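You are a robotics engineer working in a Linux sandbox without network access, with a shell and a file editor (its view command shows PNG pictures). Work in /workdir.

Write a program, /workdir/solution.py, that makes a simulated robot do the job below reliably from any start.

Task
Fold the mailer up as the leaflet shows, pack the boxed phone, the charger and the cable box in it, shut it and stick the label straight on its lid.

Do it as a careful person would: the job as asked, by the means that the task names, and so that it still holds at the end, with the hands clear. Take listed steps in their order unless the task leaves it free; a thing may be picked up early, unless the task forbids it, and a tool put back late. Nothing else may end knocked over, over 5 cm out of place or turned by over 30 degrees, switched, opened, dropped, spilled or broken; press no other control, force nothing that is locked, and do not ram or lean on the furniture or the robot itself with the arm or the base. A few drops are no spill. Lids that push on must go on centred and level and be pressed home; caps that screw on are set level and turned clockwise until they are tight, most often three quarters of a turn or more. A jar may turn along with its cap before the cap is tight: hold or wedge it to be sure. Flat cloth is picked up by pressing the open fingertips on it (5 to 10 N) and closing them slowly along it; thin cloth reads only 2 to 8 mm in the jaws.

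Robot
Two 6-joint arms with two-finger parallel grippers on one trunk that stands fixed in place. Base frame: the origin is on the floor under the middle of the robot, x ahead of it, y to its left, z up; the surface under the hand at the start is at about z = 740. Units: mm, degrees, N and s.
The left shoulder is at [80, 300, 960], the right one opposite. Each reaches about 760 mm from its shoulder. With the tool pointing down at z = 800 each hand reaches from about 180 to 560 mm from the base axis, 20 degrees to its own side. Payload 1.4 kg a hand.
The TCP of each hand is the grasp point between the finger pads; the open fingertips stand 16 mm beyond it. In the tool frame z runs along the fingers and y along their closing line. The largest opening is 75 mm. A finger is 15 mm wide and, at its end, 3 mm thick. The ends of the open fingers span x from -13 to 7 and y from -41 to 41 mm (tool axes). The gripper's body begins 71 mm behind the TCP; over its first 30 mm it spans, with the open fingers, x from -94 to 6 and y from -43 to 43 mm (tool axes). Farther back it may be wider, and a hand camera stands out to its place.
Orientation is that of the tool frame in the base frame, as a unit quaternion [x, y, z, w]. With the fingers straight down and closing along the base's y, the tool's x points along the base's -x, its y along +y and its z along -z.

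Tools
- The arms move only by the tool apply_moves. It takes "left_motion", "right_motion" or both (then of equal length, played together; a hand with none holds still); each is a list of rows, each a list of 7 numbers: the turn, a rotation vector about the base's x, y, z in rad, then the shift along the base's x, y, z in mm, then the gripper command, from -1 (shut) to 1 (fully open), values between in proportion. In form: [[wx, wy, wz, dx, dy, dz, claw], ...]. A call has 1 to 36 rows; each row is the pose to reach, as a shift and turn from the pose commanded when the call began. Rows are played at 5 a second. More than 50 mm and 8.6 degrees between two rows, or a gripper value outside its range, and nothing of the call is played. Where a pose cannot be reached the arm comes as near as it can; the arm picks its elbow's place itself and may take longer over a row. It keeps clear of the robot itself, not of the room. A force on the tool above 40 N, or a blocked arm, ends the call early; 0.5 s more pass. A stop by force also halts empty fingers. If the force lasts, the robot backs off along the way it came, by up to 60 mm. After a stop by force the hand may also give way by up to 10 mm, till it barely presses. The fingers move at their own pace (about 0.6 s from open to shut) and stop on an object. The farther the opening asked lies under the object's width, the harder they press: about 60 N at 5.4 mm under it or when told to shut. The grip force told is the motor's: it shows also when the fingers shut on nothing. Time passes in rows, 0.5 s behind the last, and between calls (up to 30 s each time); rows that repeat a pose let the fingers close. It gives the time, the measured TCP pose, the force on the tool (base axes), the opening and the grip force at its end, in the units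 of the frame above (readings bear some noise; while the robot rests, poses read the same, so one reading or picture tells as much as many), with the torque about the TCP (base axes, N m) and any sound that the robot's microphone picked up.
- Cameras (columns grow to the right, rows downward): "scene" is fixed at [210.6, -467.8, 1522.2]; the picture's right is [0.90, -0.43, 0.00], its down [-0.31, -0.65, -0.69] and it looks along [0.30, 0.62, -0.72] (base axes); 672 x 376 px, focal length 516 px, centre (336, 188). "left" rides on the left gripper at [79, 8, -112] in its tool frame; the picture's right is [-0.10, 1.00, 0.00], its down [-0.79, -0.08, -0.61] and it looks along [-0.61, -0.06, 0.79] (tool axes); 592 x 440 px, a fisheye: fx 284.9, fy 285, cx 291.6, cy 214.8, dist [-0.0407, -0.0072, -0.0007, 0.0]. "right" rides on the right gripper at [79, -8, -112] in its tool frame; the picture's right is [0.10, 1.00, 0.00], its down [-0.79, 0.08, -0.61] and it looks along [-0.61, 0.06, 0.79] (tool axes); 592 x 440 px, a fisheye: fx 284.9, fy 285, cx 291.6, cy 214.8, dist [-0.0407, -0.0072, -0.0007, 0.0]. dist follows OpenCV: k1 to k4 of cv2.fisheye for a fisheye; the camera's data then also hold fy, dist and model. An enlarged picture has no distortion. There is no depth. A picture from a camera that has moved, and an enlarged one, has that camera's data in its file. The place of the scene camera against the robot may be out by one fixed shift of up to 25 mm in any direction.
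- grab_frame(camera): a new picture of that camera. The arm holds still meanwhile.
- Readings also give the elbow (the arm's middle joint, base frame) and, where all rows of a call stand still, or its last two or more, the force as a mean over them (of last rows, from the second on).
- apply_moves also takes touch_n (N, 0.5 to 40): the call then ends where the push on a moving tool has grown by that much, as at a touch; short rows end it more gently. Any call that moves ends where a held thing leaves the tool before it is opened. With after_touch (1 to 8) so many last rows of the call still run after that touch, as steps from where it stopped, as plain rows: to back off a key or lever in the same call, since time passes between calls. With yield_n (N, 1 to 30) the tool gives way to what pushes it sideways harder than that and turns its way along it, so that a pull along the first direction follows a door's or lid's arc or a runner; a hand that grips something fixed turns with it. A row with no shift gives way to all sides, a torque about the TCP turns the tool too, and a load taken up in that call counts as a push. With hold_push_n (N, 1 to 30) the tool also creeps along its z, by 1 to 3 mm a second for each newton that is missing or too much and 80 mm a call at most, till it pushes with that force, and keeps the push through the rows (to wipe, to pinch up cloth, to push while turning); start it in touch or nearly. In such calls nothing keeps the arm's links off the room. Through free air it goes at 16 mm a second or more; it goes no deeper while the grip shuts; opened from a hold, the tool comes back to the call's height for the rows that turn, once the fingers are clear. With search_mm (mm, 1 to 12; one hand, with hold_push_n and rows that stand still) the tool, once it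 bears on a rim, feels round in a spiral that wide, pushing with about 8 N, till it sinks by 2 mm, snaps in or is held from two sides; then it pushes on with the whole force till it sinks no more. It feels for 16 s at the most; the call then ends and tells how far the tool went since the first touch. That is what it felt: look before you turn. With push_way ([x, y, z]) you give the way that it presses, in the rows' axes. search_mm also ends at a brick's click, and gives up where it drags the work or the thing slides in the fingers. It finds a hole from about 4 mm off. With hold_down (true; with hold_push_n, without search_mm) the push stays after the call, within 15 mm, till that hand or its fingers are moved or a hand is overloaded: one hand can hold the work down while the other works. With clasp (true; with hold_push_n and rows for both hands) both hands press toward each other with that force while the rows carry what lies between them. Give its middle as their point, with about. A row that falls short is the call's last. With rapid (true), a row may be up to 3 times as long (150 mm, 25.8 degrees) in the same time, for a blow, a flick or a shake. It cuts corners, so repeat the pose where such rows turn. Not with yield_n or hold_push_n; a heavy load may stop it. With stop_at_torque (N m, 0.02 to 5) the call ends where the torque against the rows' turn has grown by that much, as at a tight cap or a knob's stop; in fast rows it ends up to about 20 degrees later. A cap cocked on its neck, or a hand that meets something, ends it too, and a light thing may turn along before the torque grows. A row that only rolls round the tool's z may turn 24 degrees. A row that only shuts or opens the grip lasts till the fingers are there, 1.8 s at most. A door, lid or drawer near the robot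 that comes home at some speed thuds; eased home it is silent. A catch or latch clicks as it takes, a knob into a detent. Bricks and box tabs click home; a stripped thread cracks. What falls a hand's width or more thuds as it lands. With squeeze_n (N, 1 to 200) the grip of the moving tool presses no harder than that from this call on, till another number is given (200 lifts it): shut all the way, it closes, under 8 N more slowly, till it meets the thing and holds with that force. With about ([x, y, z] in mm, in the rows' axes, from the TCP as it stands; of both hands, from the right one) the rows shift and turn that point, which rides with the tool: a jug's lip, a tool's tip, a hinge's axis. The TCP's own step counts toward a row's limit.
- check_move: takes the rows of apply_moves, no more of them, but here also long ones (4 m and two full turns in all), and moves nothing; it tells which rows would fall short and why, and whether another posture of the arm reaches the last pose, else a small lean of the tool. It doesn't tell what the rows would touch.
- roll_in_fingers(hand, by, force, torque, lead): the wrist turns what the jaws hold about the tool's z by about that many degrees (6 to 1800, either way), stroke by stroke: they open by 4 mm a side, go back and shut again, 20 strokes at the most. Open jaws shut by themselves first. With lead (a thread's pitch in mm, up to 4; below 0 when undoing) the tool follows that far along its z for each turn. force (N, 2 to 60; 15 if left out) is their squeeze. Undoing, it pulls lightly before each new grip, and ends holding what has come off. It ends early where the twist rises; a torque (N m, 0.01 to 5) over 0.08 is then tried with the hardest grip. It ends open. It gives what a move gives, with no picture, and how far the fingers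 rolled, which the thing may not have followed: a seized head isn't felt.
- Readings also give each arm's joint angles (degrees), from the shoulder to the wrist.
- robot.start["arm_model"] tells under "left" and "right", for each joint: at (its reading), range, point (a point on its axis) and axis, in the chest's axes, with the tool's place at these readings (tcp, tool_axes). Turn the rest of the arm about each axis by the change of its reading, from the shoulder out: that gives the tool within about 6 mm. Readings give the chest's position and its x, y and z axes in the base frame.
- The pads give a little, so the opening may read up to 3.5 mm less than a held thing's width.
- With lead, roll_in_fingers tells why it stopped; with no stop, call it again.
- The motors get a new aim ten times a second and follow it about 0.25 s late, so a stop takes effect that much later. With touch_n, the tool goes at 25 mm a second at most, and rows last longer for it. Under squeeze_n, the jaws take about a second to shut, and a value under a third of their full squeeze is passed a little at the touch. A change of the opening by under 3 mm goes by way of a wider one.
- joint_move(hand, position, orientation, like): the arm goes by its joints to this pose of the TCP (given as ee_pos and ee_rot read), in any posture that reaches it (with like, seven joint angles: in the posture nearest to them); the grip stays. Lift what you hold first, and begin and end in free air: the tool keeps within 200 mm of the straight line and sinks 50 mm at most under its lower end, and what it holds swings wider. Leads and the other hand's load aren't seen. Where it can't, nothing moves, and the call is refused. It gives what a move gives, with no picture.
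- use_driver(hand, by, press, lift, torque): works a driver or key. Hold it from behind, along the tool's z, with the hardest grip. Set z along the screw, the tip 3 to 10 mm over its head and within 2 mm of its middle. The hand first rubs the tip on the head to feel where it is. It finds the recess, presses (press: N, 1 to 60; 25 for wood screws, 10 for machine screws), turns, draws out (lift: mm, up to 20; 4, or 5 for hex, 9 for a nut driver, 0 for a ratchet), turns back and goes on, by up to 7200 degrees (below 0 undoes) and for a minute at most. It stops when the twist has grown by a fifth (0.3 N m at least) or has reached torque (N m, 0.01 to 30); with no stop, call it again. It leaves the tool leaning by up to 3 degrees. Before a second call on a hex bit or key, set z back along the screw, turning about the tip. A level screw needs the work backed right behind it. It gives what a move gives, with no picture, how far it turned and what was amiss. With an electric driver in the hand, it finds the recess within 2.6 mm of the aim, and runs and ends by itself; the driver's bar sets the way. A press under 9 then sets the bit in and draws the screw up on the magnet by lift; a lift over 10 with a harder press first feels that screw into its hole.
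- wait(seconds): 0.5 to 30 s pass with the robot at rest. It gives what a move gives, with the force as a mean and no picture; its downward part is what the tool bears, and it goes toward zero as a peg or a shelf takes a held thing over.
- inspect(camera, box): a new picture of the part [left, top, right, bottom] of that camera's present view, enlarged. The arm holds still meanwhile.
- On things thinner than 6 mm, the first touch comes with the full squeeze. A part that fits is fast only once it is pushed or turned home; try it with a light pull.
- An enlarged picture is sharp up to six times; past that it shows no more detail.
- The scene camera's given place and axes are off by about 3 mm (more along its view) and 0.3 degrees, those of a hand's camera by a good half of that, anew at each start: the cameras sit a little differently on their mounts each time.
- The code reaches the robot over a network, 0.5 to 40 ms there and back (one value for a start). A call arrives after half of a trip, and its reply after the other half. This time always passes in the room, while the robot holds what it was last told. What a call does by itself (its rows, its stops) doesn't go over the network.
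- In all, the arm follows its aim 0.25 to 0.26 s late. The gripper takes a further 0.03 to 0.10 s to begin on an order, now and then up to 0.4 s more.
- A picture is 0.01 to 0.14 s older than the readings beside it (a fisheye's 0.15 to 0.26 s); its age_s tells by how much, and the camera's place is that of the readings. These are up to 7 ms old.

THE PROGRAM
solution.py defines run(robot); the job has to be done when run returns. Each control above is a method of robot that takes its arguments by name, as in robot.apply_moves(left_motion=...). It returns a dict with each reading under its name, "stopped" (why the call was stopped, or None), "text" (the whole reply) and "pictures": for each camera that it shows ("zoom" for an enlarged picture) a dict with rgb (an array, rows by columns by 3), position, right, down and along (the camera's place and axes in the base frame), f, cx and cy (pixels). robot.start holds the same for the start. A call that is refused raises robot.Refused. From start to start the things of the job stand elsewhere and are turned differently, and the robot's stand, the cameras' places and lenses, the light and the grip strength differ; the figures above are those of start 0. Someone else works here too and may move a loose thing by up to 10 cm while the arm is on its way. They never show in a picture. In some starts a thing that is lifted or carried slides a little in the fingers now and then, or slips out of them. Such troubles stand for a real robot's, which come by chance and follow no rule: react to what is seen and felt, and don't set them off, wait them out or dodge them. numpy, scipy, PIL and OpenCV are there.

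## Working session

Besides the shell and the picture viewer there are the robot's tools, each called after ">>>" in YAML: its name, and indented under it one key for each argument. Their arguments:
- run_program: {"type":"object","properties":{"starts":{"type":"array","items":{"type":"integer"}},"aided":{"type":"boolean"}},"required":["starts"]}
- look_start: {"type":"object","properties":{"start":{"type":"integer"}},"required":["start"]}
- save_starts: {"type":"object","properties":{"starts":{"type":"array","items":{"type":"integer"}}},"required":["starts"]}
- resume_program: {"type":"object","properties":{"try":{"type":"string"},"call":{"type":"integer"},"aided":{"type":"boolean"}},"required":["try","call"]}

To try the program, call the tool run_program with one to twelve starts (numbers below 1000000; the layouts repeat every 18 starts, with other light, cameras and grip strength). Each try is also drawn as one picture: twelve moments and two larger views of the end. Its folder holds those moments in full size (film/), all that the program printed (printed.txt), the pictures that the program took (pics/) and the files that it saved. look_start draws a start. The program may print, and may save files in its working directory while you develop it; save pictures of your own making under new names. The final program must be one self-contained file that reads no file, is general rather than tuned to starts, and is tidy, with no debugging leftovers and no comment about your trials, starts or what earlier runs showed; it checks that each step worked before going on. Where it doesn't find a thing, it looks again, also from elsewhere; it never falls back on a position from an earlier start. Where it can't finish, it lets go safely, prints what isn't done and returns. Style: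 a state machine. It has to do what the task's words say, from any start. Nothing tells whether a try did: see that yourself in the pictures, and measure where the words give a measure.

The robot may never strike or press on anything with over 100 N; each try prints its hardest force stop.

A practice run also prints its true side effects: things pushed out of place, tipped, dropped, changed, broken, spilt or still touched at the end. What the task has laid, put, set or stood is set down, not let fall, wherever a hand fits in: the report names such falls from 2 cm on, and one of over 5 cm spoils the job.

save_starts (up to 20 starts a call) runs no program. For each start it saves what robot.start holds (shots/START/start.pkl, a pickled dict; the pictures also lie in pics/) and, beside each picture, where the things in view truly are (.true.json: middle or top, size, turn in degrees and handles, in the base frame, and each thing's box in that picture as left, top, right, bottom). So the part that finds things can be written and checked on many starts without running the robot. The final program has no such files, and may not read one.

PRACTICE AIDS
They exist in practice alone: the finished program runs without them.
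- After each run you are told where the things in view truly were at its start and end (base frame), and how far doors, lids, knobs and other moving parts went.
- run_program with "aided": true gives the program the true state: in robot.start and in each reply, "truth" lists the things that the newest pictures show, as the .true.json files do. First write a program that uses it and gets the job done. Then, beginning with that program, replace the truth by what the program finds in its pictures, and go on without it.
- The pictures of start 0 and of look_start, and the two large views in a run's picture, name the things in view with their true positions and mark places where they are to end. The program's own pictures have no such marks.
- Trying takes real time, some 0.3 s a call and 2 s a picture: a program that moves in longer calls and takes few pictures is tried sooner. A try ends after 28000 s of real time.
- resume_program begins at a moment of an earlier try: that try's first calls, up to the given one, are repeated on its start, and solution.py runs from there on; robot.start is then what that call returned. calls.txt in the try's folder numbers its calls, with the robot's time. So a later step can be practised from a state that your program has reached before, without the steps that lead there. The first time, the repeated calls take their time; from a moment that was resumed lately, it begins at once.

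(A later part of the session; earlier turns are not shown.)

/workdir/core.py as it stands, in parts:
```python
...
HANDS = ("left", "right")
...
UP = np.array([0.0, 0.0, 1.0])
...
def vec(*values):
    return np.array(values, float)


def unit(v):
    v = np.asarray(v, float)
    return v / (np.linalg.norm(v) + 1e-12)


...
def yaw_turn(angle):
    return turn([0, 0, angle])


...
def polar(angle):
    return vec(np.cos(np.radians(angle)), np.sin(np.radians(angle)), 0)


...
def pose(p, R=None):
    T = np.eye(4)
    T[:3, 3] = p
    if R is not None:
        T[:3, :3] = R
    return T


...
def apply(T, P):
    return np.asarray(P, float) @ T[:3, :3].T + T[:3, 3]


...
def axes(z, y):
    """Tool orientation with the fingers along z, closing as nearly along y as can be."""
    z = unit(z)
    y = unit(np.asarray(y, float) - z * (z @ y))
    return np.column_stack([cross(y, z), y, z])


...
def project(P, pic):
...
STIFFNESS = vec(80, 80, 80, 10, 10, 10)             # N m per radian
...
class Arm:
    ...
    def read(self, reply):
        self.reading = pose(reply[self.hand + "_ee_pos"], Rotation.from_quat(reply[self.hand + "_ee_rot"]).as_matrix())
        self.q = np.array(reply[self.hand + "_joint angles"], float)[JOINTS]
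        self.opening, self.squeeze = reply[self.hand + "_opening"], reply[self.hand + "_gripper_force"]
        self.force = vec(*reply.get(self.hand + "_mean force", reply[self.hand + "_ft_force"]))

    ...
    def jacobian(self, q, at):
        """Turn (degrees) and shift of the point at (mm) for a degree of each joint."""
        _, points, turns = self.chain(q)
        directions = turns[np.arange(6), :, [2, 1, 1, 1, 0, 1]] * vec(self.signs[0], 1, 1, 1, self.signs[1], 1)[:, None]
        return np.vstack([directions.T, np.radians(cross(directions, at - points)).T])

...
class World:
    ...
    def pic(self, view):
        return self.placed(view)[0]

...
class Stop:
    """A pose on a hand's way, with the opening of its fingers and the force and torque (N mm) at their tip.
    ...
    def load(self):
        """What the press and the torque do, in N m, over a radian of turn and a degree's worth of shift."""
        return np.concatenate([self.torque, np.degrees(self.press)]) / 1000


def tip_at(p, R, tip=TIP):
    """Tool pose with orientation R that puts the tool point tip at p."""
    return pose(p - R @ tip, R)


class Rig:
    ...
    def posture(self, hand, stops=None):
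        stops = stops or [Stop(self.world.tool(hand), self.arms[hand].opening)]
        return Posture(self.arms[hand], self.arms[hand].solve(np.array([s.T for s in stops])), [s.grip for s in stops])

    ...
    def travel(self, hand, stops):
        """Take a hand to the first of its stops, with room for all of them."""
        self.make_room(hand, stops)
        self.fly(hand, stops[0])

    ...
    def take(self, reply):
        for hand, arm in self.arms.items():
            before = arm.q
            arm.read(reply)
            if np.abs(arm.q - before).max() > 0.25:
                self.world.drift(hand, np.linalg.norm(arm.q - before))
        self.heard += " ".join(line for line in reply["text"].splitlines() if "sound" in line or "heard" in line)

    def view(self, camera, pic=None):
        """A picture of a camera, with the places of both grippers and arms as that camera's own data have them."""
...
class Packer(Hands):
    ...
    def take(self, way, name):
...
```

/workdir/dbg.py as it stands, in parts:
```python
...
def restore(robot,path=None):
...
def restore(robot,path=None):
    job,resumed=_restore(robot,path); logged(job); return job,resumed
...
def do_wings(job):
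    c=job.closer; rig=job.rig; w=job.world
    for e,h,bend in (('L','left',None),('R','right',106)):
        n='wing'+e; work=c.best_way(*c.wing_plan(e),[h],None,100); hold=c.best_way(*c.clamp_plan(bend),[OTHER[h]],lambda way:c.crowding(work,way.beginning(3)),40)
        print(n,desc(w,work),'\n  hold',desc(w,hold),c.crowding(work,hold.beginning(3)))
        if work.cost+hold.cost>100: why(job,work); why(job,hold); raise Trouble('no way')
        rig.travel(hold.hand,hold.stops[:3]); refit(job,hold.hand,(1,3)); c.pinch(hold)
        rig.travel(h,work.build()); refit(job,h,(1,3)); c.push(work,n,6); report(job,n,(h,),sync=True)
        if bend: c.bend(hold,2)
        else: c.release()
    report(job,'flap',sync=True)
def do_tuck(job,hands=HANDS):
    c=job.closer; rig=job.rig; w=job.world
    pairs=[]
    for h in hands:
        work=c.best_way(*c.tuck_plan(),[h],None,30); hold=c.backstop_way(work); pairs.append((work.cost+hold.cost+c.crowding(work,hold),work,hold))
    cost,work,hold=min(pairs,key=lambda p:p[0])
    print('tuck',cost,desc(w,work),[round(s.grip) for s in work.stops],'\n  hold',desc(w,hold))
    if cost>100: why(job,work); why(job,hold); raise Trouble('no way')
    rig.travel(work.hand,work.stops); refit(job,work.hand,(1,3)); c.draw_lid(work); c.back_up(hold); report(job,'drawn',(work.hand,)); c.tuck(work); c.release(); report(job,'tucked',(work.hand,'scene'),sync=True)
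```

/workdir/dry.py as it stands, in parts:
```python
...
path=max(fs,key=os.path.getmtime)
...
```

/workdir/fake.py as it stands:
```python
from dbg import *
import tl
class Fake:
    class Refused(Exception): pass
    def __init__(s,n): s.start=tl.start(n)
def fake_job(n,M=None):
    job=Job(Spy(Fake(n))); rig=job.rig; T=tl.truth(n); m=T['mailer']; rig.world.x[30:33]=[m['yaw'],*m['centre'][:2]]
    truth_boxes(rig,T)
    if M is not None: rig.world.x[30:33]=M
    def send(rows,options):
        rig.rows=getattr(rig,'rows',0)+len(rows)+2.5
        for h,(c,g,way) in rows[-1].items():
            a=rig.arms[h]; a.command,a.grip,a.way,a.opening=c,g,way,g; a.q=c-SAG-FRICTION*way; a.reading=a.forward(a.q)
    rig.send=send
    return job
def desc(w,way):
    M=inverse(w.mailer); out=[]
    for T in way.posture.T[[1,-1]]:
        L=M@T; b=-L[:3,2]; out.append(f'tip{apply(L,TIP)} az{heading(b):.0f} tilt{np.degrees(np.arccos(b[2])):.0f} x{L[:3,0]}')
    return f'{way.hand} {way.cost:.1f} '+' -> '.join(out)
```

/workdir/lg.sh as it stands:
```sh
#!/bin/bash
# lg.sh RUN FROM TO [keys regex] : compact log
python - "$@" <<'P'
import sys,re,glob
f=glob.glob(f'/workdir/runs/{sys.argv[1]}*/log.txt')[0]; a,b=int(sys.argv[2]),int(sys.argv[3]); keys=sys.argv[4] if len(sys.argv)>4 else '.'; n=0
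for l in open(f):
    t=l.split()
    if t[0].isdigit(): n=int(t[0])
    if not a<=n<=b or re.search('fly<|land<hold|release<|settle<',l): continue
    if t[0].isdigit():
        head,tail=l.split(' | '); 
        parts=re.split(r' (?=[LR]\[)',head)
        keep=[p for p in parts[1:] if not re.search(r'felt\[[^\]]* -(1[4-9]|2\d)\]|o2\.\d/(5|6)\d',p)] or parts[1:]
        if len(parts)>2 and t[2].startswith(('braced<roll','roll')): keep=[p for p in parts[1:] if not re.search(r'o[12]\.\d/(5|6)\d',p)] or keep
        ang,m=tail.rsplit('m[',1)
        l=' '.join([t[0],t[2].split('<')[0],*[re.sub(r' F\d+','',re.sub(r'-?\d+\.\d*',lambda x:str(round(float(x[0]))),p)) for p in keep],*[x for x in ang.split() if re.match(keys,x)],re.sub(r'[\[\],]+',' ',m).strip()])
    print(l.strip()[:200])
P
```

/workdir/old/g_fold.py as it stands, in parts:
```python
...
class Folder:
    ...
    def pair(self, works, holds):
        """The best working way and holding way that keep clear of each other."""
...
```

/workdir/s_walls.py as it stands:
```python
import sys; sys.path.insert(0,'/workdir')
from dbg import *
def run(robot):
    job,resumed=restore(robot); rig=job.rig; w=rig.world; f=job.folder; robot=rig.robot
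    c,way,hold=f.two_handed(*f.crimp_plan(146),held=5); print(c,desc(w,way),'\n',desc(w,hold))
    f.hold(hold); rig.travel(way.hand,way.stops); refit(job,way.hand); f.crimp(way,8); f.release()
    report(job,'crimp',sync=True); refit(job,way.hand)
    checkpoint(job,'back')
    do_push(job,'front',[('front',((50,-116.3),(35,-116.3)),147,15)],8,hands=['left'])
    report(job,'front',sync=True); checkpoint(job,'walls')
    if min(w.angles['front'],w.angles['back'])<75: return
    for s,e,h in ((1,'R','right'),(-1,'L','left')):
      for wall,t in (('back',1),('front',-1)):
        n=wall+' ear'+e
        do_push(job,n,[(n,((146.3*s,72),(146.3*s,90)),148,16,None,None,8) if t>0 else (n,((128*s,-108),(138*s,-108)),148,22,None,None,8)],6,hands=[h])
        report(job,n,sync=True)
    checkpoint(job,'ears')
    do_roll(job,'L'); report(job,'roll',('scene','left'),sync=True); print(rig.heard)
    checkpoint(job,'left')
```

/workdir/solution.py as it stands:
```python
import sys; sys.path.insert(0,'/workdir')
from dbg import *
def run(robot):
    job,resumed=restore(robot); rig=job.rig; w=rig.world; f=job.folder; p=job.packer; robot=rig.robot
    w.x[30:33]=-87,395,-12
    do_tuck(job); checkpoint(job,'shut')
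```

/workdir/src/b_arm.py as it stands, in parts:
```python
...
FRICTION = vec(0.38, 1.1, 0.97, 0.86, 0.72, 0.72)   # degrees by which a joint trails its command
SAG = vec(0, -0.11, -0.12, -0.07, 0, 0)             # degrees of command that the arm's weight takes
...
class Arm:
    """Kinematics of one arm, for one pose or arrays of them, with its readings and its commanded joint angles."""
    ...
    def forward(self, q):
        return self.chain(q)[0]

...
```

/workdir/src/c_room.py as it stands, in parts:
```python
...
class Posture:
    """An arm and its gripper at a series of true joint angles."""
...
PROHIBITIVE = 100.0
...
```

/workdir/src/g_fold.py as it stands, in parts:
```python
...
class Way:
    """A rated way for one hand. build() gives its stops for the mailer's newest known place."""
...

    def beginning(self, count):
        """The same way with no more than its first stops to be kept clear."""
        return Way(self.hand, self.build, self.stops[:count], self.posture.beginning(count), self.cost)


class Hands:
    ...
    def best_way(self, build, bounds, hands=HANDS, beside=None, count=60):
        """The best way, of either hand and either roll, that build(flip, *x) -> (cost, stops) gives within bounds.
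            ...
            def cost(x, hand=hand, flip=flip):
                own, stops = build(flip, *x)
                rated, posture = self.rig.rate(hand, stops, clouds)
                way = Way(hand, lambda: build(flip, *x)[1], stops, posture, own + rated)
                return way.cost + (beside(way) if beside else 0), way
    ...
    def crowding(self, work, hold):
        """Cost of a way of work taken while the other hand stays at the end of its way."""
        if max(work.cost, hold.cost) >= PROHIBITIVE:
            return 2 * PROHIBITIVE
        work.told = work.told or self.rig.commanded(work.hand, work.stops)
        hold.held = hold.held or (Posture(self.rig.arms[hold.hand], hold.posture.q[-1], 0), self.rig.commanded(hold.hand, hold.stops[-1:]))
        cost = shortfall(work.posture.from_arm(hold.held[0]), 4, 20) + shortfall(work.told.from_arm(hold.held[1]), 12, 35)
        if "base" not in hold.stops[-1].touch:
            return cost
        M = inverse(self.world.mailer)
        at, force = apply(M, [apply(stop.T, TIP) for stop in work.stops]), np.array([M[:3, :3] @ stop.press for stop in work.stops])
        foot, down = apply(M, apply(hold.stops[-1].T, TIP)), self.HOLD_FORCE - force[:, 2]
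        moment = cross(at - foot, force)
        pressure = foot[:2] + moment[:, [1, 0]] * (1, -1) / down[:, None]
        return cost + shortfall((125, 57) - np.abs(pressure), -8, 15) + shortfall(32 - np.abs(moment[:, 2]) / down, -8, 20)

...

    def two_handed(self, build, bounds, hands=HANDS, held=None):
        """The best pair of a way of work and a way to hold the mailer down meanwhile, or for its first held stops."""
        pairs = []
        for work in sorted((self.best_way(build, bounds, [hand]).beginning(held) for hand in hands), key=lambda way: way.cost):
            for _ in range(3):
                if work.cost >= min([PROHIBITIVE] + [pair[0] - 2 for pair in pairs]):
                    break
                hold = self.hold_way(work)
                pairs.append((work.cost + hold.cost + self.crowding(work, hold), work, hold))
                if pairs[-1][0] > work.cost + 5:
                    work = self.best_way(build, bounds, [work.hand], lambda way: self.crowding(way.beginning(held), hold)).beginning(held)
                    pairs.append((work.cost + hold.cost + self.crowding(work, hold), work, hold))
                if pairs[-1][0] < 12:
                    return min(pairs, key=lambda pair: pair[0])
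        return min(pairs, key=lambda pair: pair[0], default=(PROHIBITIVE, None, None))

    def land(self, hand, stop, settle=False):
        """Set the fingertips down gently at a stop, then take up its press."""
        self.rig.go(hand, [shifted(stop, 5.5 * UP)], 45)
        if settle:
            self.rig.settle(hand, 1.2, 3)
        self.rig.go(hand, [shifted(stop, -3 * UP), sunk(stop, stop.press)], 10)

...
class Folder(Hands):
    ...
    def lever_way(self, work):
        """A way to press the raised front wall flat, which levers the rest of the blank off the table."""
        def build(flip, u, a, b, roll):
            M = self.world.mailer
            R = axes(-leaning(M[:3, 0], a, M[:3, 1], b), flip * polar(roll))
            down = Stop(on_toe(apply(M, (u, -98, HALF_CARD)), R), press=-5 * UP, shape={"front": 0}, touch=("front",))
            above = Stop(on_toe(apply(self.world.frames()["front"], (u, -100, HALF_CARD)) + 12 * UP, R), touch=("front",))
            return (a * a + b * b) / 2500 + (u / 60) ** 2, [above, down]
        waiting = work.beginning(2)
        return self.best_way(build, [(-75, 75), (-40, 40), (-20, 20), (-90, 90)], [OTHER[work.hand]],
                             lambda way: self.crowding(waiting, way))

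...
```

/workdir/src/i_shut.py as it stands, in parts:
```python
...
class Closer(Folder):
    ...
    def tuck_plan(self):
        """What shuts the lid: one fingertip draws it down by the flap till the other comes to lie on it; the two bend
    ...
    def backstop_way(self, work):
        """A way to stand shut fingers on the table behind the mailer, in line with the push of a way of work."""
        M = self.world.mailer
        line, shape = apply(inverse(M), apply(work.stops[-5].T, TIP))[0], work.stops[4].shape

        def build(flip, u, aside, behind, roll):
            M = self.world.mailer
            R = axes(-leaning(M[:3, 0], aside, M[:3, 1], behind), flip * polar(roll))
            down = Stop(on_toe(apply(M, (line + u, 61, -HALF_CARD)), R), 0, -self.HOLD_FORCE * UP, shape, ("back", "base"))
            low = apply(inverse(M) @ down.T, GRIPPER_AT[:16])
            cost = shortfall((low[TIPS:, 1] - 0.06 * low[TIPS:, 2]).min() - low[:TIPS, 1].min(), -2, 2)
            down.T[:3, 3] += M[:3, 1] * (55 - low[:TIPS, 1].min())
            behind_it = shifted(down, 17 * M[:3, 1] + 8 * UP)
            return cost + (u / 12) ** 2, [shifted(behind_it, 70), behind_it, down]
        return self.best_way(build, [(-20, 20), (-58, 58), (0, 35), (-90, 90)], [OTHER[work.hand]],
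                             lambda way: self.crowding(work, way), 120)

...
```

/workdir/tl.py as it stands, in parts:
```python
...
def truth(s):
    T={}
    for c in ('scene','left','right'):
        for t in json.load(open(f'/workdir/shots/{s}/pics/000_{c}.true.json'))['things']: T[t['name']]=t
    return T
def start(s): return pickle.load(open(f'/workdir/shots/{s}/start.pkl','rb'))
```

```bash
cd /workdir && python dry.py 074_start10 356 2>&1 | head -8 | cut -c1-220
```

```text
tuck 128.1477762850716 right 1.7 tip[ 9. 110. 197.] az-0 tilt45 x[ 0.7 -0. -0.7] -> tip[ 5. -61. 129.] az180 tilt1 x[ 1. -0. 0.] [44, 44, 44, 44, 44, 38, 40, 35, 34, 39, 60, 60, 60, 60] 
  hold left 5.1 tip[-7. 78. 10.] az163 tilt59 x[-0.5 -0.8 -0.4] -> tip[-7. 61. 2.] az163 tilt59 x[-0.5 -0.8 -0.4]
    right 1.7 tip[ 9. 110. 197.] az-0 tilt45 x[ 0.7 -0. -0.7] -> tip[ 5. -61. 129.] az180 tilt1 x[ 1. -0. 0.]
    margin [18. 26. 27. 34. 38. 30. 29. 48. 52. 50. 32. 34. 37. 24.] worst q [ 21.  46.  44.  70.  47. -66.] table 80.0 {'cable box': 19}
    card wingR:76 wingR:75 wingR:75 wingR:68 wingL:68 wingL:57 wingL:51 wingL:47 wingL:47 wingL:47 wingL:59 wingL:59 base:57 wingL:91
    left 5.1 tip[-7. 78. 10.] az163 tilt59 x[-0.5 -0.8 -0.4] -> tip[-7. 61. 2.] az163 tilt59 x[-0.5 -0.8 -0.4]
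    margin [17. 18. 18.] worst q [ 12.  74.  43.  67.  32. -29.] table 8.0 {}
    card lid:31 lid:14 lid:-1
```

```bash
cd /workdir && python - <<'E'
p='src/g_fold.py'; s=open(p).read()
s=s.replace('''    def beginning(self, count):
        """The same way with no more than its first stops to be kept clear."""
        return Way(self.hand, self.build, self.stops[:count], self.posture.beginning(count), self.cost)''','''    def part(self, first, last):
        """The same way with only some of its stops to be kept clear."""
        pick = slice(first, last)
        return Way(self.hand, self.build, self.stops[pick], Posture(self.posture.arm, self.posture.q[pick], self.posture.opening[pick, 0]), self.cost)''')
a=s.index("    def two_handed"); b=s.index("    def land")
s=s[:a]+'''    def two_handed(self, build, bounds, hands=HANDS, held=(0, None), holder=None):
        """The best pair of a way of work and a way to hold the mailer during the held ones of its stops, with their cost.
        holder(work) finds the latter; it presses on the base unless another is given."""
        pairs = []
        for work in sorted((self.best_way(build, bounds, [hand]) for hand in hands), key=lambda way: way.cost):
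            for _ in range(3):
                if work.cost >= min([PROHIBITIVE] + [pair[0] - 2 for pair in pairs]):
                    break
                hold = (holder or self.hold_way)(work.part(*held))
                pairs.append((work.cost + hold.cost + self.crowding(work.part(*held), hold), work, hold))
                if pairs[-1][0] > work.cost + 5:
                    work = self.best_way(build, bounds, [work.hand], lambda way: self.crowding(way.part(*held), hold))
                    pairs.append((work.cost + hold.cost + self.crowding(work.part(*held), hold), work, hold))
                if pairs[-1][0] < 12:
                    return min(pairs, key=lambda pair: pair[0])
        return min(pairs, key=lambda pair: pair[0], default=(PROHIBITIVE, None, None))

'''+s[b:]
s=s.replace("work.beginning(2)","work.part(0, 2)")
s=s.replace('''        if "base" not in hold.stops[-1].touch:''','''        if hold.stops[-1].touch[0] != "base":''')
open(p,'w').write(s)
p='src/c_room.py'; s=open(p).read()
s=s.replace('''    def beginning(self, count):
        return Posture(self.arm, self.q[:count], self.opening[:count, 0]) if count else self

''','')
open(p,'w').write(s)
p='src/i_shut.py'; s=open(p).read()
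s=s.replace("work.stops[4].shape","work.stops[0].shape")
open(p,'w').write(s)
p='dbg.py'; s=open(p).read()
a=s.index("    pairs=[]\n    for h in hands:"); b=s.index("    print('tuck',cost")
s=s[:a]+"    cost,work,hold=c.two_handed(*c.tuck_plan(),hands,(4,None),c.backstop_way)\n"+s[b:]
s=s.replace(".beginning(3)",".part(0,3)")
open(p,'w').write(s)
E
grep -n beginning -r src dbg.py s_walls.py; ./build.sh && python dry.py 074_start10 356 2>&1 | head -8 | cut -c1-220
```

```text
tuck 6.769181379239069 right 2.1 tip[ 21. 110. 198.] az-0 tilt44 x[ 0.7 -0. -0.7] -> tip[ 22. -61. 129.] az-0 tilt6 x[ 1. -0. -0.1] [44, 44, 44, 44, 44, 38, 40, 35, 34, 39, 60, 60, 60, 60] 
  hold left 4.7 tip[-2. 78. 9.] az169 tilt52 x[-0.3 -0.9 -0.1] -> tip[-2. 61. 1.] az169 tilt52 x[-0.3 -0.9 -0.1]
drawn
tucked
dry ok 3.111989791
```

>>> resume_program:
  try: "074_start10"
  call: 356
  aided: true

```text
start 10: the program ran to its end; ended at 746 s after 27 calls; force stops 0; side effects: none; picture: runs/078_start10/film.png
truly, at the start (base frame, mm): mailer middle [359.0, -2.0, 741.0], turned -91.0 degrees; boxed phone middle [293.0, 288.0, 750.0], turned -84.0 degrees; mailer inside top [363.0, -2.0, 743.0], turned -91.0 degrees; charger middle [450.0, 286.0, 753.0], turned 91.0 degrees; cable box middle [505.0, 185.0, 749.0], turned 11.0 degrees; label middle [465.0, -295.0, 815.0], turned -103.0 degrees; mailer right outer wall middle [357.0, -128.0, 741.0], turned to -0.0 degrees (shut 90.0, open 0.0); mailer left inner wall middle [363.0, 190.0, 741.0], turned to 0.0 degrees (shut 90.0, open 0.0); mailer right front ear middle [272.0, -118.0, 741.0], turned to -0.0 degrees (shut 90.0, open 0.0); mailer right wall top middle [357.0, -160.0, 741.0], turned to 0.0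 degrees (shut 90.0, open 0.0); mailer left wall top middle [362.0, 157.0, 741.0], turned to 0.0 degrees (shut 90.0, open 0.0); mailer front wall middle [273.0, 0.0, 741.0], turned to 0.0 degrees (shut 90.0, open 0.0); mailer right inner wall middle [356.0, -193.0, 741.0], turned to 0.0 degrees (shut 90.0, open 0.0); mailer left outer wall middle [362.0, 124.0, 741.0], turned to -0.0 degrees (shut 90.0, open 0.0); mailer left front ear middle [276.0, 118.0, 741.0], turned to -0.0 degrees (shut 90.0, open 0.0); mailer right back ear middle [443.0, -121.0, 741.0], turned to 0.0 degrees (shut 90.0, open 0.0)
truly, at the end (base frame, mm): mailer middle [392.0, -12.0, 741.0], turned -87.0 degrees; boxed phone middle [397.0, -11.0, 753.0], turned -179.0 degrees; mailer inside top [396.0, -12.0, 743.0], turned -87.0 degrees; charger middle [476.0, 319.0, 753.0], turned 99.0 degrees; cable box middle [404.0, -43.0, 772.0], turned 3.0 degrees; label middle [465.0, -295.0, 815.0], turned -103.0 degrees; mailer lid middle [392.0, -12.0, 798.0], turned to 90.8 degrees (shut 90.0, open 0.0); mailer front wall middle [333.0, -15.0, 771.0], turned to 86.8 degrees (shut 90.0, open 0.0); mailer tuck flap middle [337.0, -15.0, 770.0], turned to 88.7 degrees (shut 90.0, open 0.0); mailer right wall top middle [398.0, -105.0, 801.0], turned to 80.3 degrees (shut 90.0, open 0.0); mailer right front ear middle [364.0, -107.0, 771.0], turned to 89.5 degrees (shut 90.0, open 0.0); mailer right lid wing middle [397.0, -96.0, 777.0], turned to 91.1 degrees (shut 90.0, open 0.0); mailer back wall middle [449.0, -9.0, 771.0], turned to 91.3 degrees (shut 90.0, open 0.0); mailer right inner wall middle [397.0, -101.0, 773.0], turned to 98.9 degrees (shut 90.0, open 0.0); mailer right outer wall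 middle [398.0, -108.0, 771.0], turned to 89.6 degrees (shut 90.0, open 0.0); mailer left wall top middle [387.0, 81.0, 801.0], turned to 82.6 degrees (shut 90.0, open 0.0)
truly, parts that move: mailer right outer wall turns from 90 (shut) to 0 (open) degrees: -0 at the start, -0 to 89.6 on the way, 89.6 at the end; mailer left inner wall turns from 90 (shut) to 0 (open) degrees: 0 at the start, 0 to 96.7 on the way, 96.7 at the end; mailer right front ear turns from 90 (shut) to 0 (open) degrees: -0 at the start, -0 to 89.5 on the way, 89.5 at the end; mailer right wall top turns from 90 (shut) to 0 (open) degrees: 0 at the start, 0 to 80.3 on the way, 80.3 at the end; mailer left wall top turns from 90 (shut) to 0 (open) degrees: 0 at the start, 0 to 82.8 on the way, 82.6 at the end; mailer front wall turns from 90 (shut) to 0 (open) degrees: 0 at the start, 0 to 86.9 on the way, 86.8 at the end; mailer right inner wall turns from 90 (shut) to 0 (open) degrees: 0 at the start, 0 to 99 on the way, 98.9 at the end; mailer left outer wall turns from 90 (shut) to 0 (open) degrees: -0 at the start, -0 to 89.6 on the way, 89.6 at the end
tuck 6.769181379239069 right 2.1 tip[ 21. 110. 198.] az-0 tilt44 x[ 0.7 -0. -0.7] -> tip[ 22. -61. 129.] az-0 tilt6 x[ 1. -0. -0.1] [44, 44, 44, 44, 44, 38, 40, 35, 34, 39, 60, 60, 60, 60] 
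  hold left 4.7 tip[-2. 78. 9.] az169 tilt52 x[-0.3 -0.9 -0.1] -> tip[-2. 61. 1.] az169 tilt52 x[-0.3 -0.9 -0.1]
drawn #365 true: back=86 flap=82 lid=22 beL=90 wingR=91 innerL=96 outerL=90 beR=90 topL=83 innerR=99 [395, -11, 741, -87, 0] L[-4.2 61.5 -2.4] R[ 13.7  16.2 164.4]
STOPPED 368 stopped in row 4 (right hand): the held thing left the tool; the commanded pose is now the measured one
tucked #382 true: lid=91 front=87 flap=89 topR=80 feR=90 wingR=91 back=91 innerR=99 outerR=90 topL=83 beR=90 [392, -12, 741, -87, 0] L[-12.4  97.4 141.7] R[ 21.4 -62.9 121. ]
  mailer moved [-87.6 395.4 -17.2]
== CK shut call 383 t=746 cpu=3
```

```bash
cd /workdir && cat runs/078_start10/printed.txt | cut -c1-200;  ./lg.sh 078 356 420 'lid|flap|back|front' | cut -c1-190
```

```text
tuck 6.769181379239069 right 2.1 tip[ 21. 110. 198.] az-0 tilt44 x[ 0.7 -0. -0.7] -> tip[ 22. -61. 129.] az-0 tilt6 x[ 1. -0. -0.1] [44, 44, 44, 44, 44, 38, 40, 35, 34, 39, 60, 60, 60, 60] 
  hold left 4.7 tip[-2. 78. 9.] az169 tilt52 x[-0.3 -0.9 -0.1] -> tip[-2. 61. 1.] az169 tilt52 x[-0.3 -0.9 -0.1]
drawn #365 true: back=86 flap=82 lid=22 beL=90 wingR=91 innerL=96 outerL=90 beR=90 topL=83 innerR=99 [395, -11, 741, -87, 0] L[-4.2 61.5 -2.4] R[ 13.7  16.2 164.4]
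STOPPED 368 stopped in row 4 (right hand): the held thing left the tool; the commanded pose is now the measured one
tucked #382 true: lid=91 front=87 flap=89 topR=80 feR=90 wingR=91 back=91 innerR=99 outerR=90 topL=83 beR=90 [392, -12, 741, -87, 0] L[-12.4  97.4 141.7] R[ 21.4 -62.9 121. ]
  mailer moved [-87.6 395.4 -17.2]
== CK shut call 383 t=746 cpu=3
fit [-87.6 395.4 -17.2 738. ] front=86 back=86 lid=-17 flap=62 feR=90 beR=90 wingR=91 outerR=90 topR=80 innerR=99 feL=90 beL=90 wingL=89 outerL=90 topL=83 innerL=96 | true flap=62 wingR=91 l
360 draw_lid R[13 17 165] e[-1 -1 -3] felt[0 0 -2] o44/0 flap=82 lid=22 back=86 395  -11 -87  0
362 back_up L[0 81 13] e[2 2 5] felt[0 0 0] R[14 16 164] e[0 -2 -3] felt[0 0 -2] o44/0 back=86 flap=82 lid=22 395  -11 -87  0
363 land L[-2 62 2] e[0 1 -4] felt[1 0 0] R[14 16 164] e[0 -2 -3] felt[0 0 -2] o44/0 back=86 flap=82 lid=22 395  -11 -87  0
364 land R[14 16 164] e[0 -2 -3] felt[0 0 -1] o44/0 back=86 flap=82 lid=22 395  -11 -87  0
366 steer R[13 -5 143] e[0 3 3] felt[0 1 -4] o38/0 back=87 flap=92 lid=33 395  -11 -87  0
367 steer R[14 -14 120] e[0 0 2] felt[0 2 -4] o40/2 flap=108 back=87 lid=44 395  -11 -87  0
369 steer R[14 -18 100] e[-2 0 -2] felt[0 4 0] o38/6 flap=120 back=88 lid=56 front=87 396  -10 -87  0
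369 steer R[14 -18 100] e[-2 0 -2] felt[0 4 0] o38/6 flap=120 back=88 lid=56 front=87 396  -10 -87  0
370 steer R[14 -22 86] e[-2 2 -4] felt[0 2 2] o33/3 flap=131 back=88 lid=67 front=87 396  -10 -87  0
371 steer R[14 -21 87] e[-2 3 -3] felt[0 0 3] o38/2 flap=127 back=88 lid=64 front=87 396  -11 -87  0
372 steer R[14 -19 88] e[-1 5 -2] felt[1 -1 4] o33/3 flap=134 back=89 lid=63 front=87 396  -11 -87  0
373 steer R[14 -20 89] e[-2 4 -1] felt[1 -2 4] o33/4 flap=135 back=90 lid=61 front=87 396  -11 -86  0
374 steer R[14 -25 80] e[-1 2 3] felt[1 -1 4] o40/8 flap=125 back=90 lid=65 front=87 397  -12 -86  0
375 steer R[15 -25 78] e[0 2 1] felt[1 -1 3] o37/4 flap=130 back=91 lid=66 front=87 396  -12 -86  0
376 tuck R[14 -48 58 ] e[-1 13 -1] felt[-1 0 -6] o60/0 back=91 lid=91 flap=88 front=87 393  -12 -87  0
378 tuck R[16 -65 65] e[1 -4 -10] felt[0 2 4] o60/0 back=91 front=87 flap=89 lid=91 392  -12 -87  0
379 tuck R[21 -63 120] e[-1 -2 -9] felt[0 1 5] o60/0 back=91 lid=91 front=87 flap=89 392  -12 -87  0
```

View /workdir/runs/078_start10/film.png

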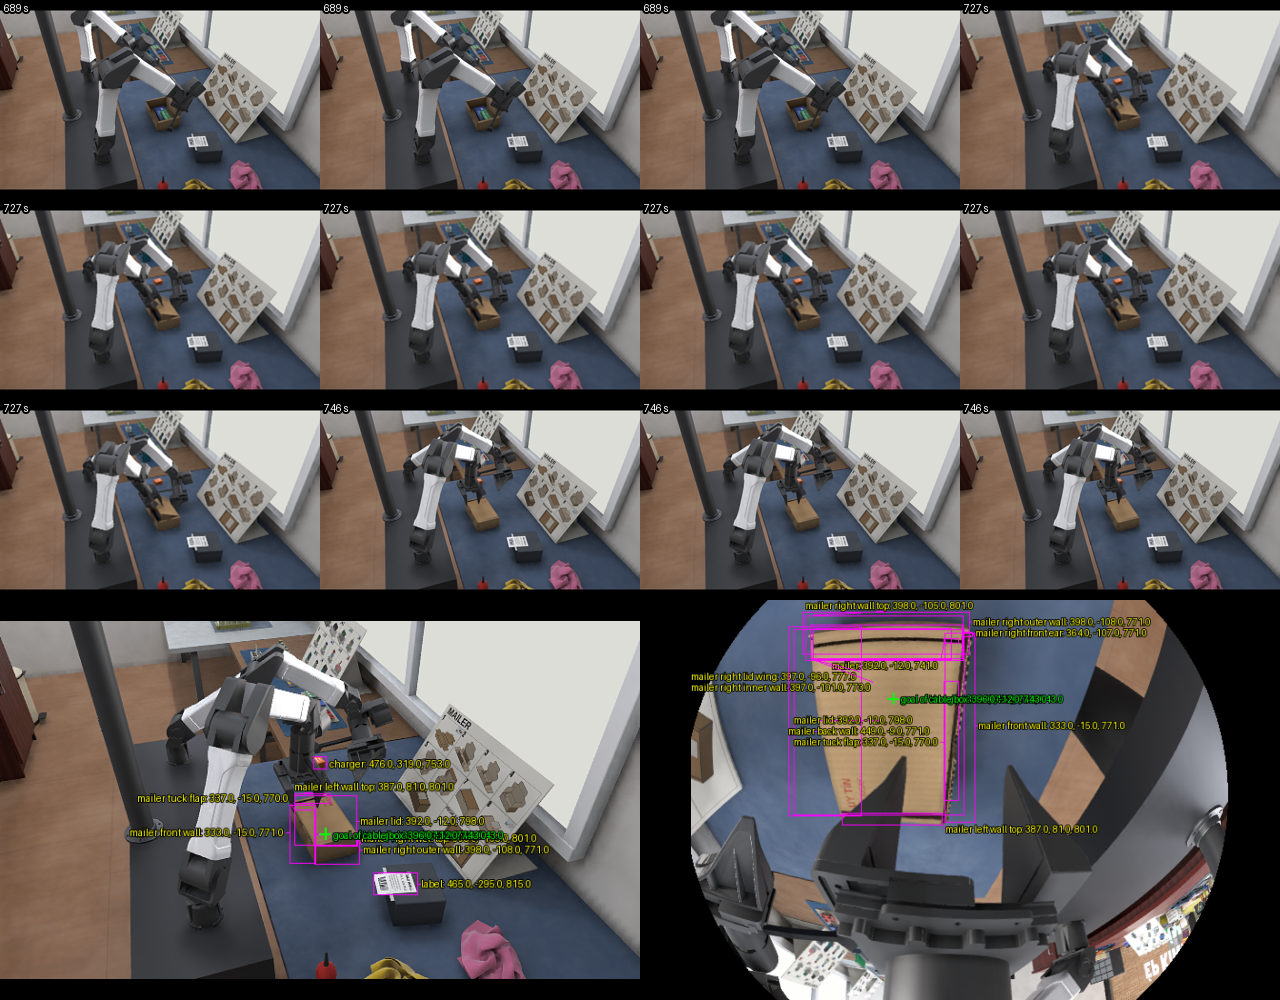

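```bash
cd /workdir
grep -n "TEXT" runs/078_start10/printed.txt | cut -c1-200; cat runs/078_start10/calls.txt | tail -28 | cut -c1-120; ls shots/10 shots/10/pics; python - <<'E'
import json,glob
for f in glob.glob('/workdir/shots/10/pics/*scene.true.json'):
    t=json.load(open(f)); t=t['things'] if isinstance(t,dict) else t
    for x in t:
        if 'label' in x['name']: print(x)
E
```

```text
356 690.6 s wait
357 697.8 s apply_moves
358 701.4 s apply_moves
359 701.4 s grab_frame
360 704.9 s apply_moves
361 708.1 s apply_moves
362 709.6 s apply_moves
363 710.8 s apply_moves
364 713.9 s apply_moves
365 713.9 s grab_frame
366 715.7 s apply_moves
367 717.6 s apply_moves
368 718.9 s apply_moves
369 719.8 s apply_moves
370 721.4 s apply_moves
371 722.9 s apply_moves
372 724.3 s apply_moves
373 725.8 s apply_moves
374 727.5 s apply_moves
375 728.9 s apply_moves
376 731.7 s apply_moves
377 738.2 s wait
378 740.6 s apply_moves
379 742.1 s apply_moves
380 745.3 s apply_moves
381 745.3 s grab_frame
382 745.4 s inspect
383 746.4 s wait
shots/10:
pics
start.pkl

shots/10/pics:
000_left.json
000_left.png
000_left.true.json
000_right.json
000_right.png
000_right.true.json
000_scene.json
000_scene.png
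000_scene.true.json
{'name': 'label', 'centre': [465.0, -295.0, 815.0], 'size': [60.0, 84.0, 0.0], 'yaw': -103.0, 'tilt': 0, 'foot_top_z': [814.0, 816.0], 'box': [392, 264, 438, 287]}
```

```bash
cd /workdir && cat > solution.py <<'E'
import sys; sys.path.insert(0,'/workdir')
from dbg import *
def run(robot):
    s=robot.start; print(s['text'][:600])
    def show(t,r): print(t,r['clock'],r['right_ee_pos'],r['right_joint angles'] if 'right_joint angles' in r else [k for k in r])
    show('start',s)
    show('wait',robot.wait(seconds=1))
    show('zero',robot.apply_moves(right_motion=[[0,0,0,0,0,0,1]]*4))
    r=robot.apply_moves(right_motion=[[0,0,0,-5*k,0,10*k,1] for k in range(1,9)]+[[0,0,0,-40,0,80,1]]*2); show('up',r)
    a=Arm(r,'right') if 'arm_model' in r else Arm(pickle.load(open('/workdir/shots/10/start.pkl','rb')),'right'); a.read(s); q0=a.q.copy(); a.read(r); way=np.sign(a.q-q0)
    print('C0',a.forward(a.q+SAG+FRICTION*way)[:3,3]-vec(-40,0,80), a.forward(a.q+SAG)[:3,3]-vec(-40,0,80),SAG,FRICTION)
E
cat src/b_arm.py
```

```text
# ---------------------------------------------------------------- the arms

JOINTS = [0, 1, 3, 4, 5, 6]
FRICTION = vec(0.38, 1.1, 0.97, 0.86, 0.72, 0.72)   # degrees by which a joint trails its command
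SAG = vec(0, -0.11, -0.12, -0.07, 0, 0)             # degrees of command that the arm's weight takes
LASH = vec(0.15, 0.07, 0.06, 0.27, 0.25, 0.33)      # degrees by which a link trails its motor
STIFFNESS = vec(80, 80, 80, 10, 10, 10)             # N m per radian
TIP = vec(1, 0, 16)                                 # middle of the shut fingers' end, tool frame


def about(axis, degrees):
    """Rotation matrices about one of the three axes."""
    angle = np.radians(degrees)
    i, j = (axis + 1) % 3, (axis + 2) % 3
    R = np.zeros(np.shape(angle) + (3, 3))
    R[..., axis, axis] = 1
    R[..., i, i] = R[..., j, j] = np.cos(angle)
    R[..., j, i] = np.sin(angle)
    R[..., i, j] = -R[..., j, i]
    return R


class Arm:
    """Kinematics of one arm, for one pose or arrays of them, with its readings and its commanded joint angles."""

    def __init__(self, start, hand):
        model = start["arm_model"][hand]
        self.hand = hand
        self.load = None                                    # what the hand carries: its pose in the tool frame, its half size
        self.low, self.high = np.array(model["range"], float)[JOINTS].T
        D, points, directions = pose(start["chest position"]), [], []
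        for j in JOINTS:
            points.append(apply(D, model["point"][j]))
            directions.append(D[:3, :3] @ unit(model["axis"][j]))
            D = twist(np.concatenate([-directions[-1] * model["at"][j], np.zeros(3)]), points[-1]) @ D
        tool = D @ pose(model["tcp"], Rotation.from_matrix(np.array(model["tool_axes"]).T).as_matrix())
        wrist = vec(points[5][0], points[0][1], points[5][2])
        self.foot, self.signs, self.upright = points[0], (np.sign(directions[0][2]), np.sign(directions[4][0])), tool[:3, :3].round()
        self.links = np.diff(points[:4] + [wrist], axis=0) * (1, 0, 1)
        self.wrist = (wrist - tool[:3, 3]) @ self.upright
        self.read(start)
        self.command = self.q.copy()
        self.way = np.zeros(6)
        self.grip = self.opening
        self.checks = 4                             # free moves that have confirmed the command since it was last in doubt

    def read(self, reply):
        self.reading = pose(reply[self.hand + "_ee_pos"], Rotation.from_quat(reply[self.hand + "_ee_rot"]).as_matrix())
        self.q = np.array(reply[self.hand + "_joint angles"], float)[JOINTS]
        self.opening, self.squeeze = reply[self.hand + "_opening"], reply[self.hand + "_gripper_force"]
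        self.force = vec(*reply.get(self.hand + "_mean force", reply[self.hand + "_ft_force"]))

    def chain(self, q):
        """The tool's pose, a point on each joint's axis, and the turn of the link behind each joint."""
        turns = [about(2, self.signs[0] * q[..., 0])]
        for j, (axis, sign) in enumerate(((1, 1), (1, 1), (1, 1), (0, self.signs[1]), (1, 1))):
            turns.append(turns[-1] @ about(axis, sign * q[..., j + 1]))
        points = [np.broadcast_to(self.foot, q.shape[:-1] + (3,))]
        for R, link in zip(turns, self.links):
            points.append(points[-1] + R @ link)
        T = np.zeros(q.shape[:-1] + (4, 4))
        T[..., :3, :3] = turns[-1] @ self.upright
        T[..., :3, 3] = points[-1] - T[..., :3, :3] @ self.wrist
        T[..., 3, 3] = 1
        return T, np.stack(points + points[-1:], -2), np.stack(turns, -3)

    def forward(self, q):
        return self.chain(q)[0]

    def jacobian(self, q, at):
        """Turn (degrees) and shift of the point at (mm) for a degree of each joint."""
        _, points, turns = self.chain(q)
        directions = turns[np.arange(6), :, [2, 1, 1, 1, 0, 1]] * vec(self.signs[0], 1, 1, 1, self.signs[1], 1)[:, None]
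        return np.vstack([directions.T, np.radians(cross(directions, at - points)).T])

    def solve(self, T):
        """Joint angles, elbow up, for the poses T. Beyond its reach the arm is stretched."""
        w = T[..., :3, 3] + T[..., :3, :3] @ self.wrist - self.foot
        swing = np.degrees(np.arctan2(w[..., 1], w[..., 0]))
        N = about(2, -swing) @ T[..., :3, :3] @ self.upright.T
        s = self.signs[1]
        pitch = np.arctan2(s * N[..., 0, 1], s * N[..., 2, 1])
        roll = np.degrees(np.arctan2(s * N[..., 1, 0], -s * N[..., 1, 2]))
        bend = np.degrees(np.arccos(np.clip(N[..., 1, 1], -1, 1)))
        (ahead, _, above), upper, fore, hand = self.links[0], *np.linalg.norm(self.links[1:], axis=1)
        r, h = np.hypot(w[..., 0], w[..., 1]) - ahead - hand * np.sin(pitch), w[..., 2] - above - hand * np.cos(pitch)
        elbow = np.arccos(np.clip((r * r + h * h - upper ** 2 - fore ** 2) / (2 * upper * fore), -1, 1))
        shoulder = np.degrees(np.arctan2(r, h) - np.arctan2(fore * np.sin(elbow), upper + fore * np.cos(elbow)))
        elbow = np.degrees(elbow - np.arctan2(self.links[2, 0], self.links[2, 2]))
        return np.stack([self.signs[0] * swing, shoulder, elbow, wrap(np.degrees(pitch) - shoulder - elbow), bend, roll], -1)

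    def margin(self, q):
        """Degrees left to the nearest joint limit; a stretched elbow and a locked wrist count as limits."""
        low, high = np.maximum(self.low, (-180, -180, 24, -180, 15, -180)), np.minimum(self.high, (180, 180, 180, 180, 165, 180))
        return np.minimum(q - low, high - q).min(-1)
```

>>> resume_program:
  try: "078_start10"
  call: 368
  aided: true

```text
start 10: the program ran to its end; ended at 726 s after 3 calls; force stops 0; side effects: none; picture: runs/079_start10/film.png
truly, at the start (base frame, mm): mailer middle [359.0, -2.0, 741.0], turned -91.0 degrees; boxed phone middle [293.0, 288.0, 750.0], turned -84.0 degrees; mailer inside top [363.0, -2.0, 743.0], turned -91.0 degrees; charger middle [450.0, 286.0, 753.0], turned 91.0 degrees; cable box middle [505.0, 185.0, 749.0], turned 11.0 degrees; label middle [465.0, -295.0, 815.0], turned -103.0 degrees; mailer right outer wall middle [357.0, -128.0, 741.0], turned to -0.0 degrees (shut 90.0, open 0.0); mailer left inner wall middle [363.0, 190.0, 741.0], turned to 0.0 degrees (shut 90.0, open 0.0); mailer right front ear middle [272.0, -118.0, 741.0], turned to -0.0 degrees (shut 90.0, open 0.0); mailer right wall top middle [357.0, -160.0, 741.0], turned to 0.0 degrees (shut 90.0, open 0.0); mailer left wall top middle [362.0, 157.0, 741.0], turned to 0.0 degrees (shut 90.0, open 0.0); mailer front wall middle [273.0, 0.0, 741.0], turned to 0.0 degrees (shut 90.0, open 0.0); mailer right inner wall middle [356.0, -193.0, 741.0], turned to 0.0 degrees (shut 90.0, open 0.0); mailer left outer wall middle [362.0, 124.0, 741.0], turned to -0.0 degrees (shut 90.0, open 0.0); mailer left front ear middle [276.0, 118.0, 741.0], turned to -0.0 degrees (shut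 90.0, open 0.0); mailer right back ear middle [443.0, -121.0, 741.0], turned to 0.0 degrees (shut 90.0, open 0.0)
truly, at the end (base frame, mm): mailer middle [387.0, -13.0, 741.0], turned -90.0 degrees; boxed phone middle [391.0, -12.0, 753.0], turned 178.0 degrees; mailer inside top [391.0, -13.0, 743.0], turned -90.0 degrees; charger middle [476.0, 319.0, 753.0], turned 99.0 degrees; cable box middle [396.0, -44.0, 772.0], turned 0.0 degrees; label middle [465.0, -295.0, 815.0], turned -103.0 degrees; mailer back wall middle [446.0, -12.0, 771.0], turned to 87.7 degrees (shut 90.0, open 0.0); mailer tuck flap middle [375.0, -13.0, 902.0], turned to 66.5 degrees (shut 90.0, open 0.0); mailer left back ear middle [420.0, 81.0, 771.0], turned to 89.5 degrees (shut 90.0, open 0.0); mailer left inner wall middle [387.0, 77.0, 772.0], turned to 96.5 degrees (shut 90.0, open 0.0); mailer lid middle [424.0, -12.0, 851.0], turned to 26.6 degrees (shut 90.0, open 0.0); mailer left outer wall middle [387.0, 84.0, 771.0], turned to 89.5 degrees (shut 90.0, open 0.0); mailer left wall top middle [387.0, 81.0, 801.0], turned to 82.7 degrees (shut 90.0, open 0.0); mailer right back ear middle [420.0, -106.0, 771.0], turned to 89.5 degrees (shut 90.0, open 0.0); mailer right lid wing middle [404.0, -97.0, 843.0], turned to 91.1 degrees (shut 90.0, open 0.0); mailer left lid wing middle [404.0, 73.0, 843.0], turned to 88.9 degrees (shut 90.0, open 0.0)
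truly, parts that move: mailer right outer wall turns from 90 (shut) to 0 (open) degrees: -0 at the start, -0 to 89.6 on the way, 89.6 at the end; mailer left inner wall turns from 90 (shut) to 0 (open) degrees: 0 at the start, 0 to 96.5 on the way, 96.5 at the end; mailer right front ear turns from 90 (shut) to 0 (open) degrees: -0 at the start, -0 to 89.5 on the way, 89.5 at the end; mailer right wall top turns from 90 (shut) to 0 (open) degrees: 0 at the start, 0 to 80.2 on the way, 80.2 at the end; mailer left wall top turns from 90 (shut) to 0 (open) degrees: 0 at the start, 0 to 82.8 on the way, 82.7 at the end; mailer front wall turns from 90 (shut) to 0 (open) degrees: 0 at the start, 0 to 86.9 on the way, 86.9 at the end; mailer right inner wall turns from 90 (shut) to 0 (open) degrees: 0 at the start, 0 to 99 on the way, 99 at the end; mailer left outer wall turns from 90 (shut) to 0 (open) degrees: -0 at the start, -0 to 89.5 on the way, 89.5 at the end
clock: 718.9
left_ee_pos: [463.5, 4.4, 750.5]
left_ee_rot: [0.11, 0.899, -0.423, -0.008]
left_ft_force: [0.7, -0.4, 1.8]
left_torque: [0.03, -0.04, -0.03]
left_opening: 0.0
left_gripper_force: 45.0
left_joint angles: [21.0, 66.9, 0.0, 68.2, 29.8, 41.7, 13.9]
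left_elbow: [304.8, 205.9, 1064.0]
right_ee_pos: [377.1, -17.8, 874.8]
right_ee_rot: [0.716, -0.676, 0.049, -0.165]
right_ft_force: [-5.8, -5.2, 2.7]
right_torque: [0.06, 0.06, -0.11]
right_opening: 38.4
right_gripper_force: 0.6
right_joint angles: [48.3, 26.6, 0.0, 97.6, 36.9, 96.0, -46.1]
right_elbow: [152.0, -196.8, 1195.9]
right joints
start 718.9 [377.1, -17.8, 874.8] [48.3, 26.6, 0.0, 97.6, 36.9, 96.0, -46.1]
wait 720.5 [377.2, -17.6, 876.2] [47.8, 27.0, 0.0, 96.3, 38.6, 94.7, -46.4]
zero 723.0 [376.5, -17.3, 876.9] [47.9, 26.9, 0.0, 96.3, 38.8, 94.8, -46.4]
up 725.6 [336.1, -20.7, 933.7] [51.7, 20.2, 0.0, 92.0, 53.0, 94.7, -43.0]
C0 [373.3 -15.9 865.2] [376.4 -20.2 854.4] [ 0.  -0.1 -0.1 -0.1  0.   0. ] [0.4 1.1 1.  0.9 0.7 0.7]
```

```bash
cd /workdir; cat > solution.py <<'E'
import sys; sys.path.insert(0,'/workdir')
from dbg import *
def run(robot):
    job,resumed=restore(robot); rig=job.rig; w=rig.world; f=job.folder; robot=rig.robot
    def check():
        for sec in (0.5,2):
            r=robot.wait(seconds=sec); rig.take(r)
            for h in HANDS:
                a=rig.arms[h]; J=a.jacobian(a.q,a.reading[:3,3]); tq=vec(*r.get(h+'_mean torque',r[h+'_torque']))
                tau=np.concatenate([tq,np.degrees(a.force)/1000])@J
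                print(sec,h,a.checks,'trail',(a.command-a.q-SAG).round(2)*10,'from force',(-np.degrees(tau/STIFFNESS)).round(2)*10)
        return r
    print([k for k in check()])
    t=robot.truth['label']; L=pose(t['centre'],yaw_turn(t['yaw']))
    for k,(p,az,tilt,roll) in enumerate((((0,-60,60),180,0,0),((0,-90,30),-90,45,0),((50,-60,10),-60,55,0))):
        def build(flip,roll):
            b=L[:3,:3]@polar(az)*np.sin(np.radians(tilt))+UP*np.cos(np.radians(tilt))
            T=tip_at(apply(L,p),axes(-b,flip*polar(roll))); look=unit(apply(L,(0,-20,0))-apply(T,(79,0,-112)))@T[:3,:3]@vec(-.61,0,.79)
            return 30*(1-look),[Stop(T,60)]
        way=f.best_way(build,[(-90,90)]); print(way.hand,way.cost)
        if way.cost>100: continue
        rig.travel(way.hand,way.stops); v=rig.view(way.hand); c=project(apply(L,(0,0,-10)),w.pic(v))[0]; check()
        robot.inspect(camera=way.hand,box=[int(x) for x in (max(c[0]-130,0),max(c[1]-97,0),min(c[0]+130,592),min(c[1]+97,440))])
E
python dry.py 078_start10 383 2>&1 | tail -3 | cut -c1-200
```

```text
    a=rig.arms[h]; J=a.jacobian(a.q,a.reading[:3,3]); tq=vec(*r.get(h+'_mean torque',r[h+'_torque']))
                                                                                     ~^^^^^^^^^^^^^
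KeyError: 'left_torque'
```

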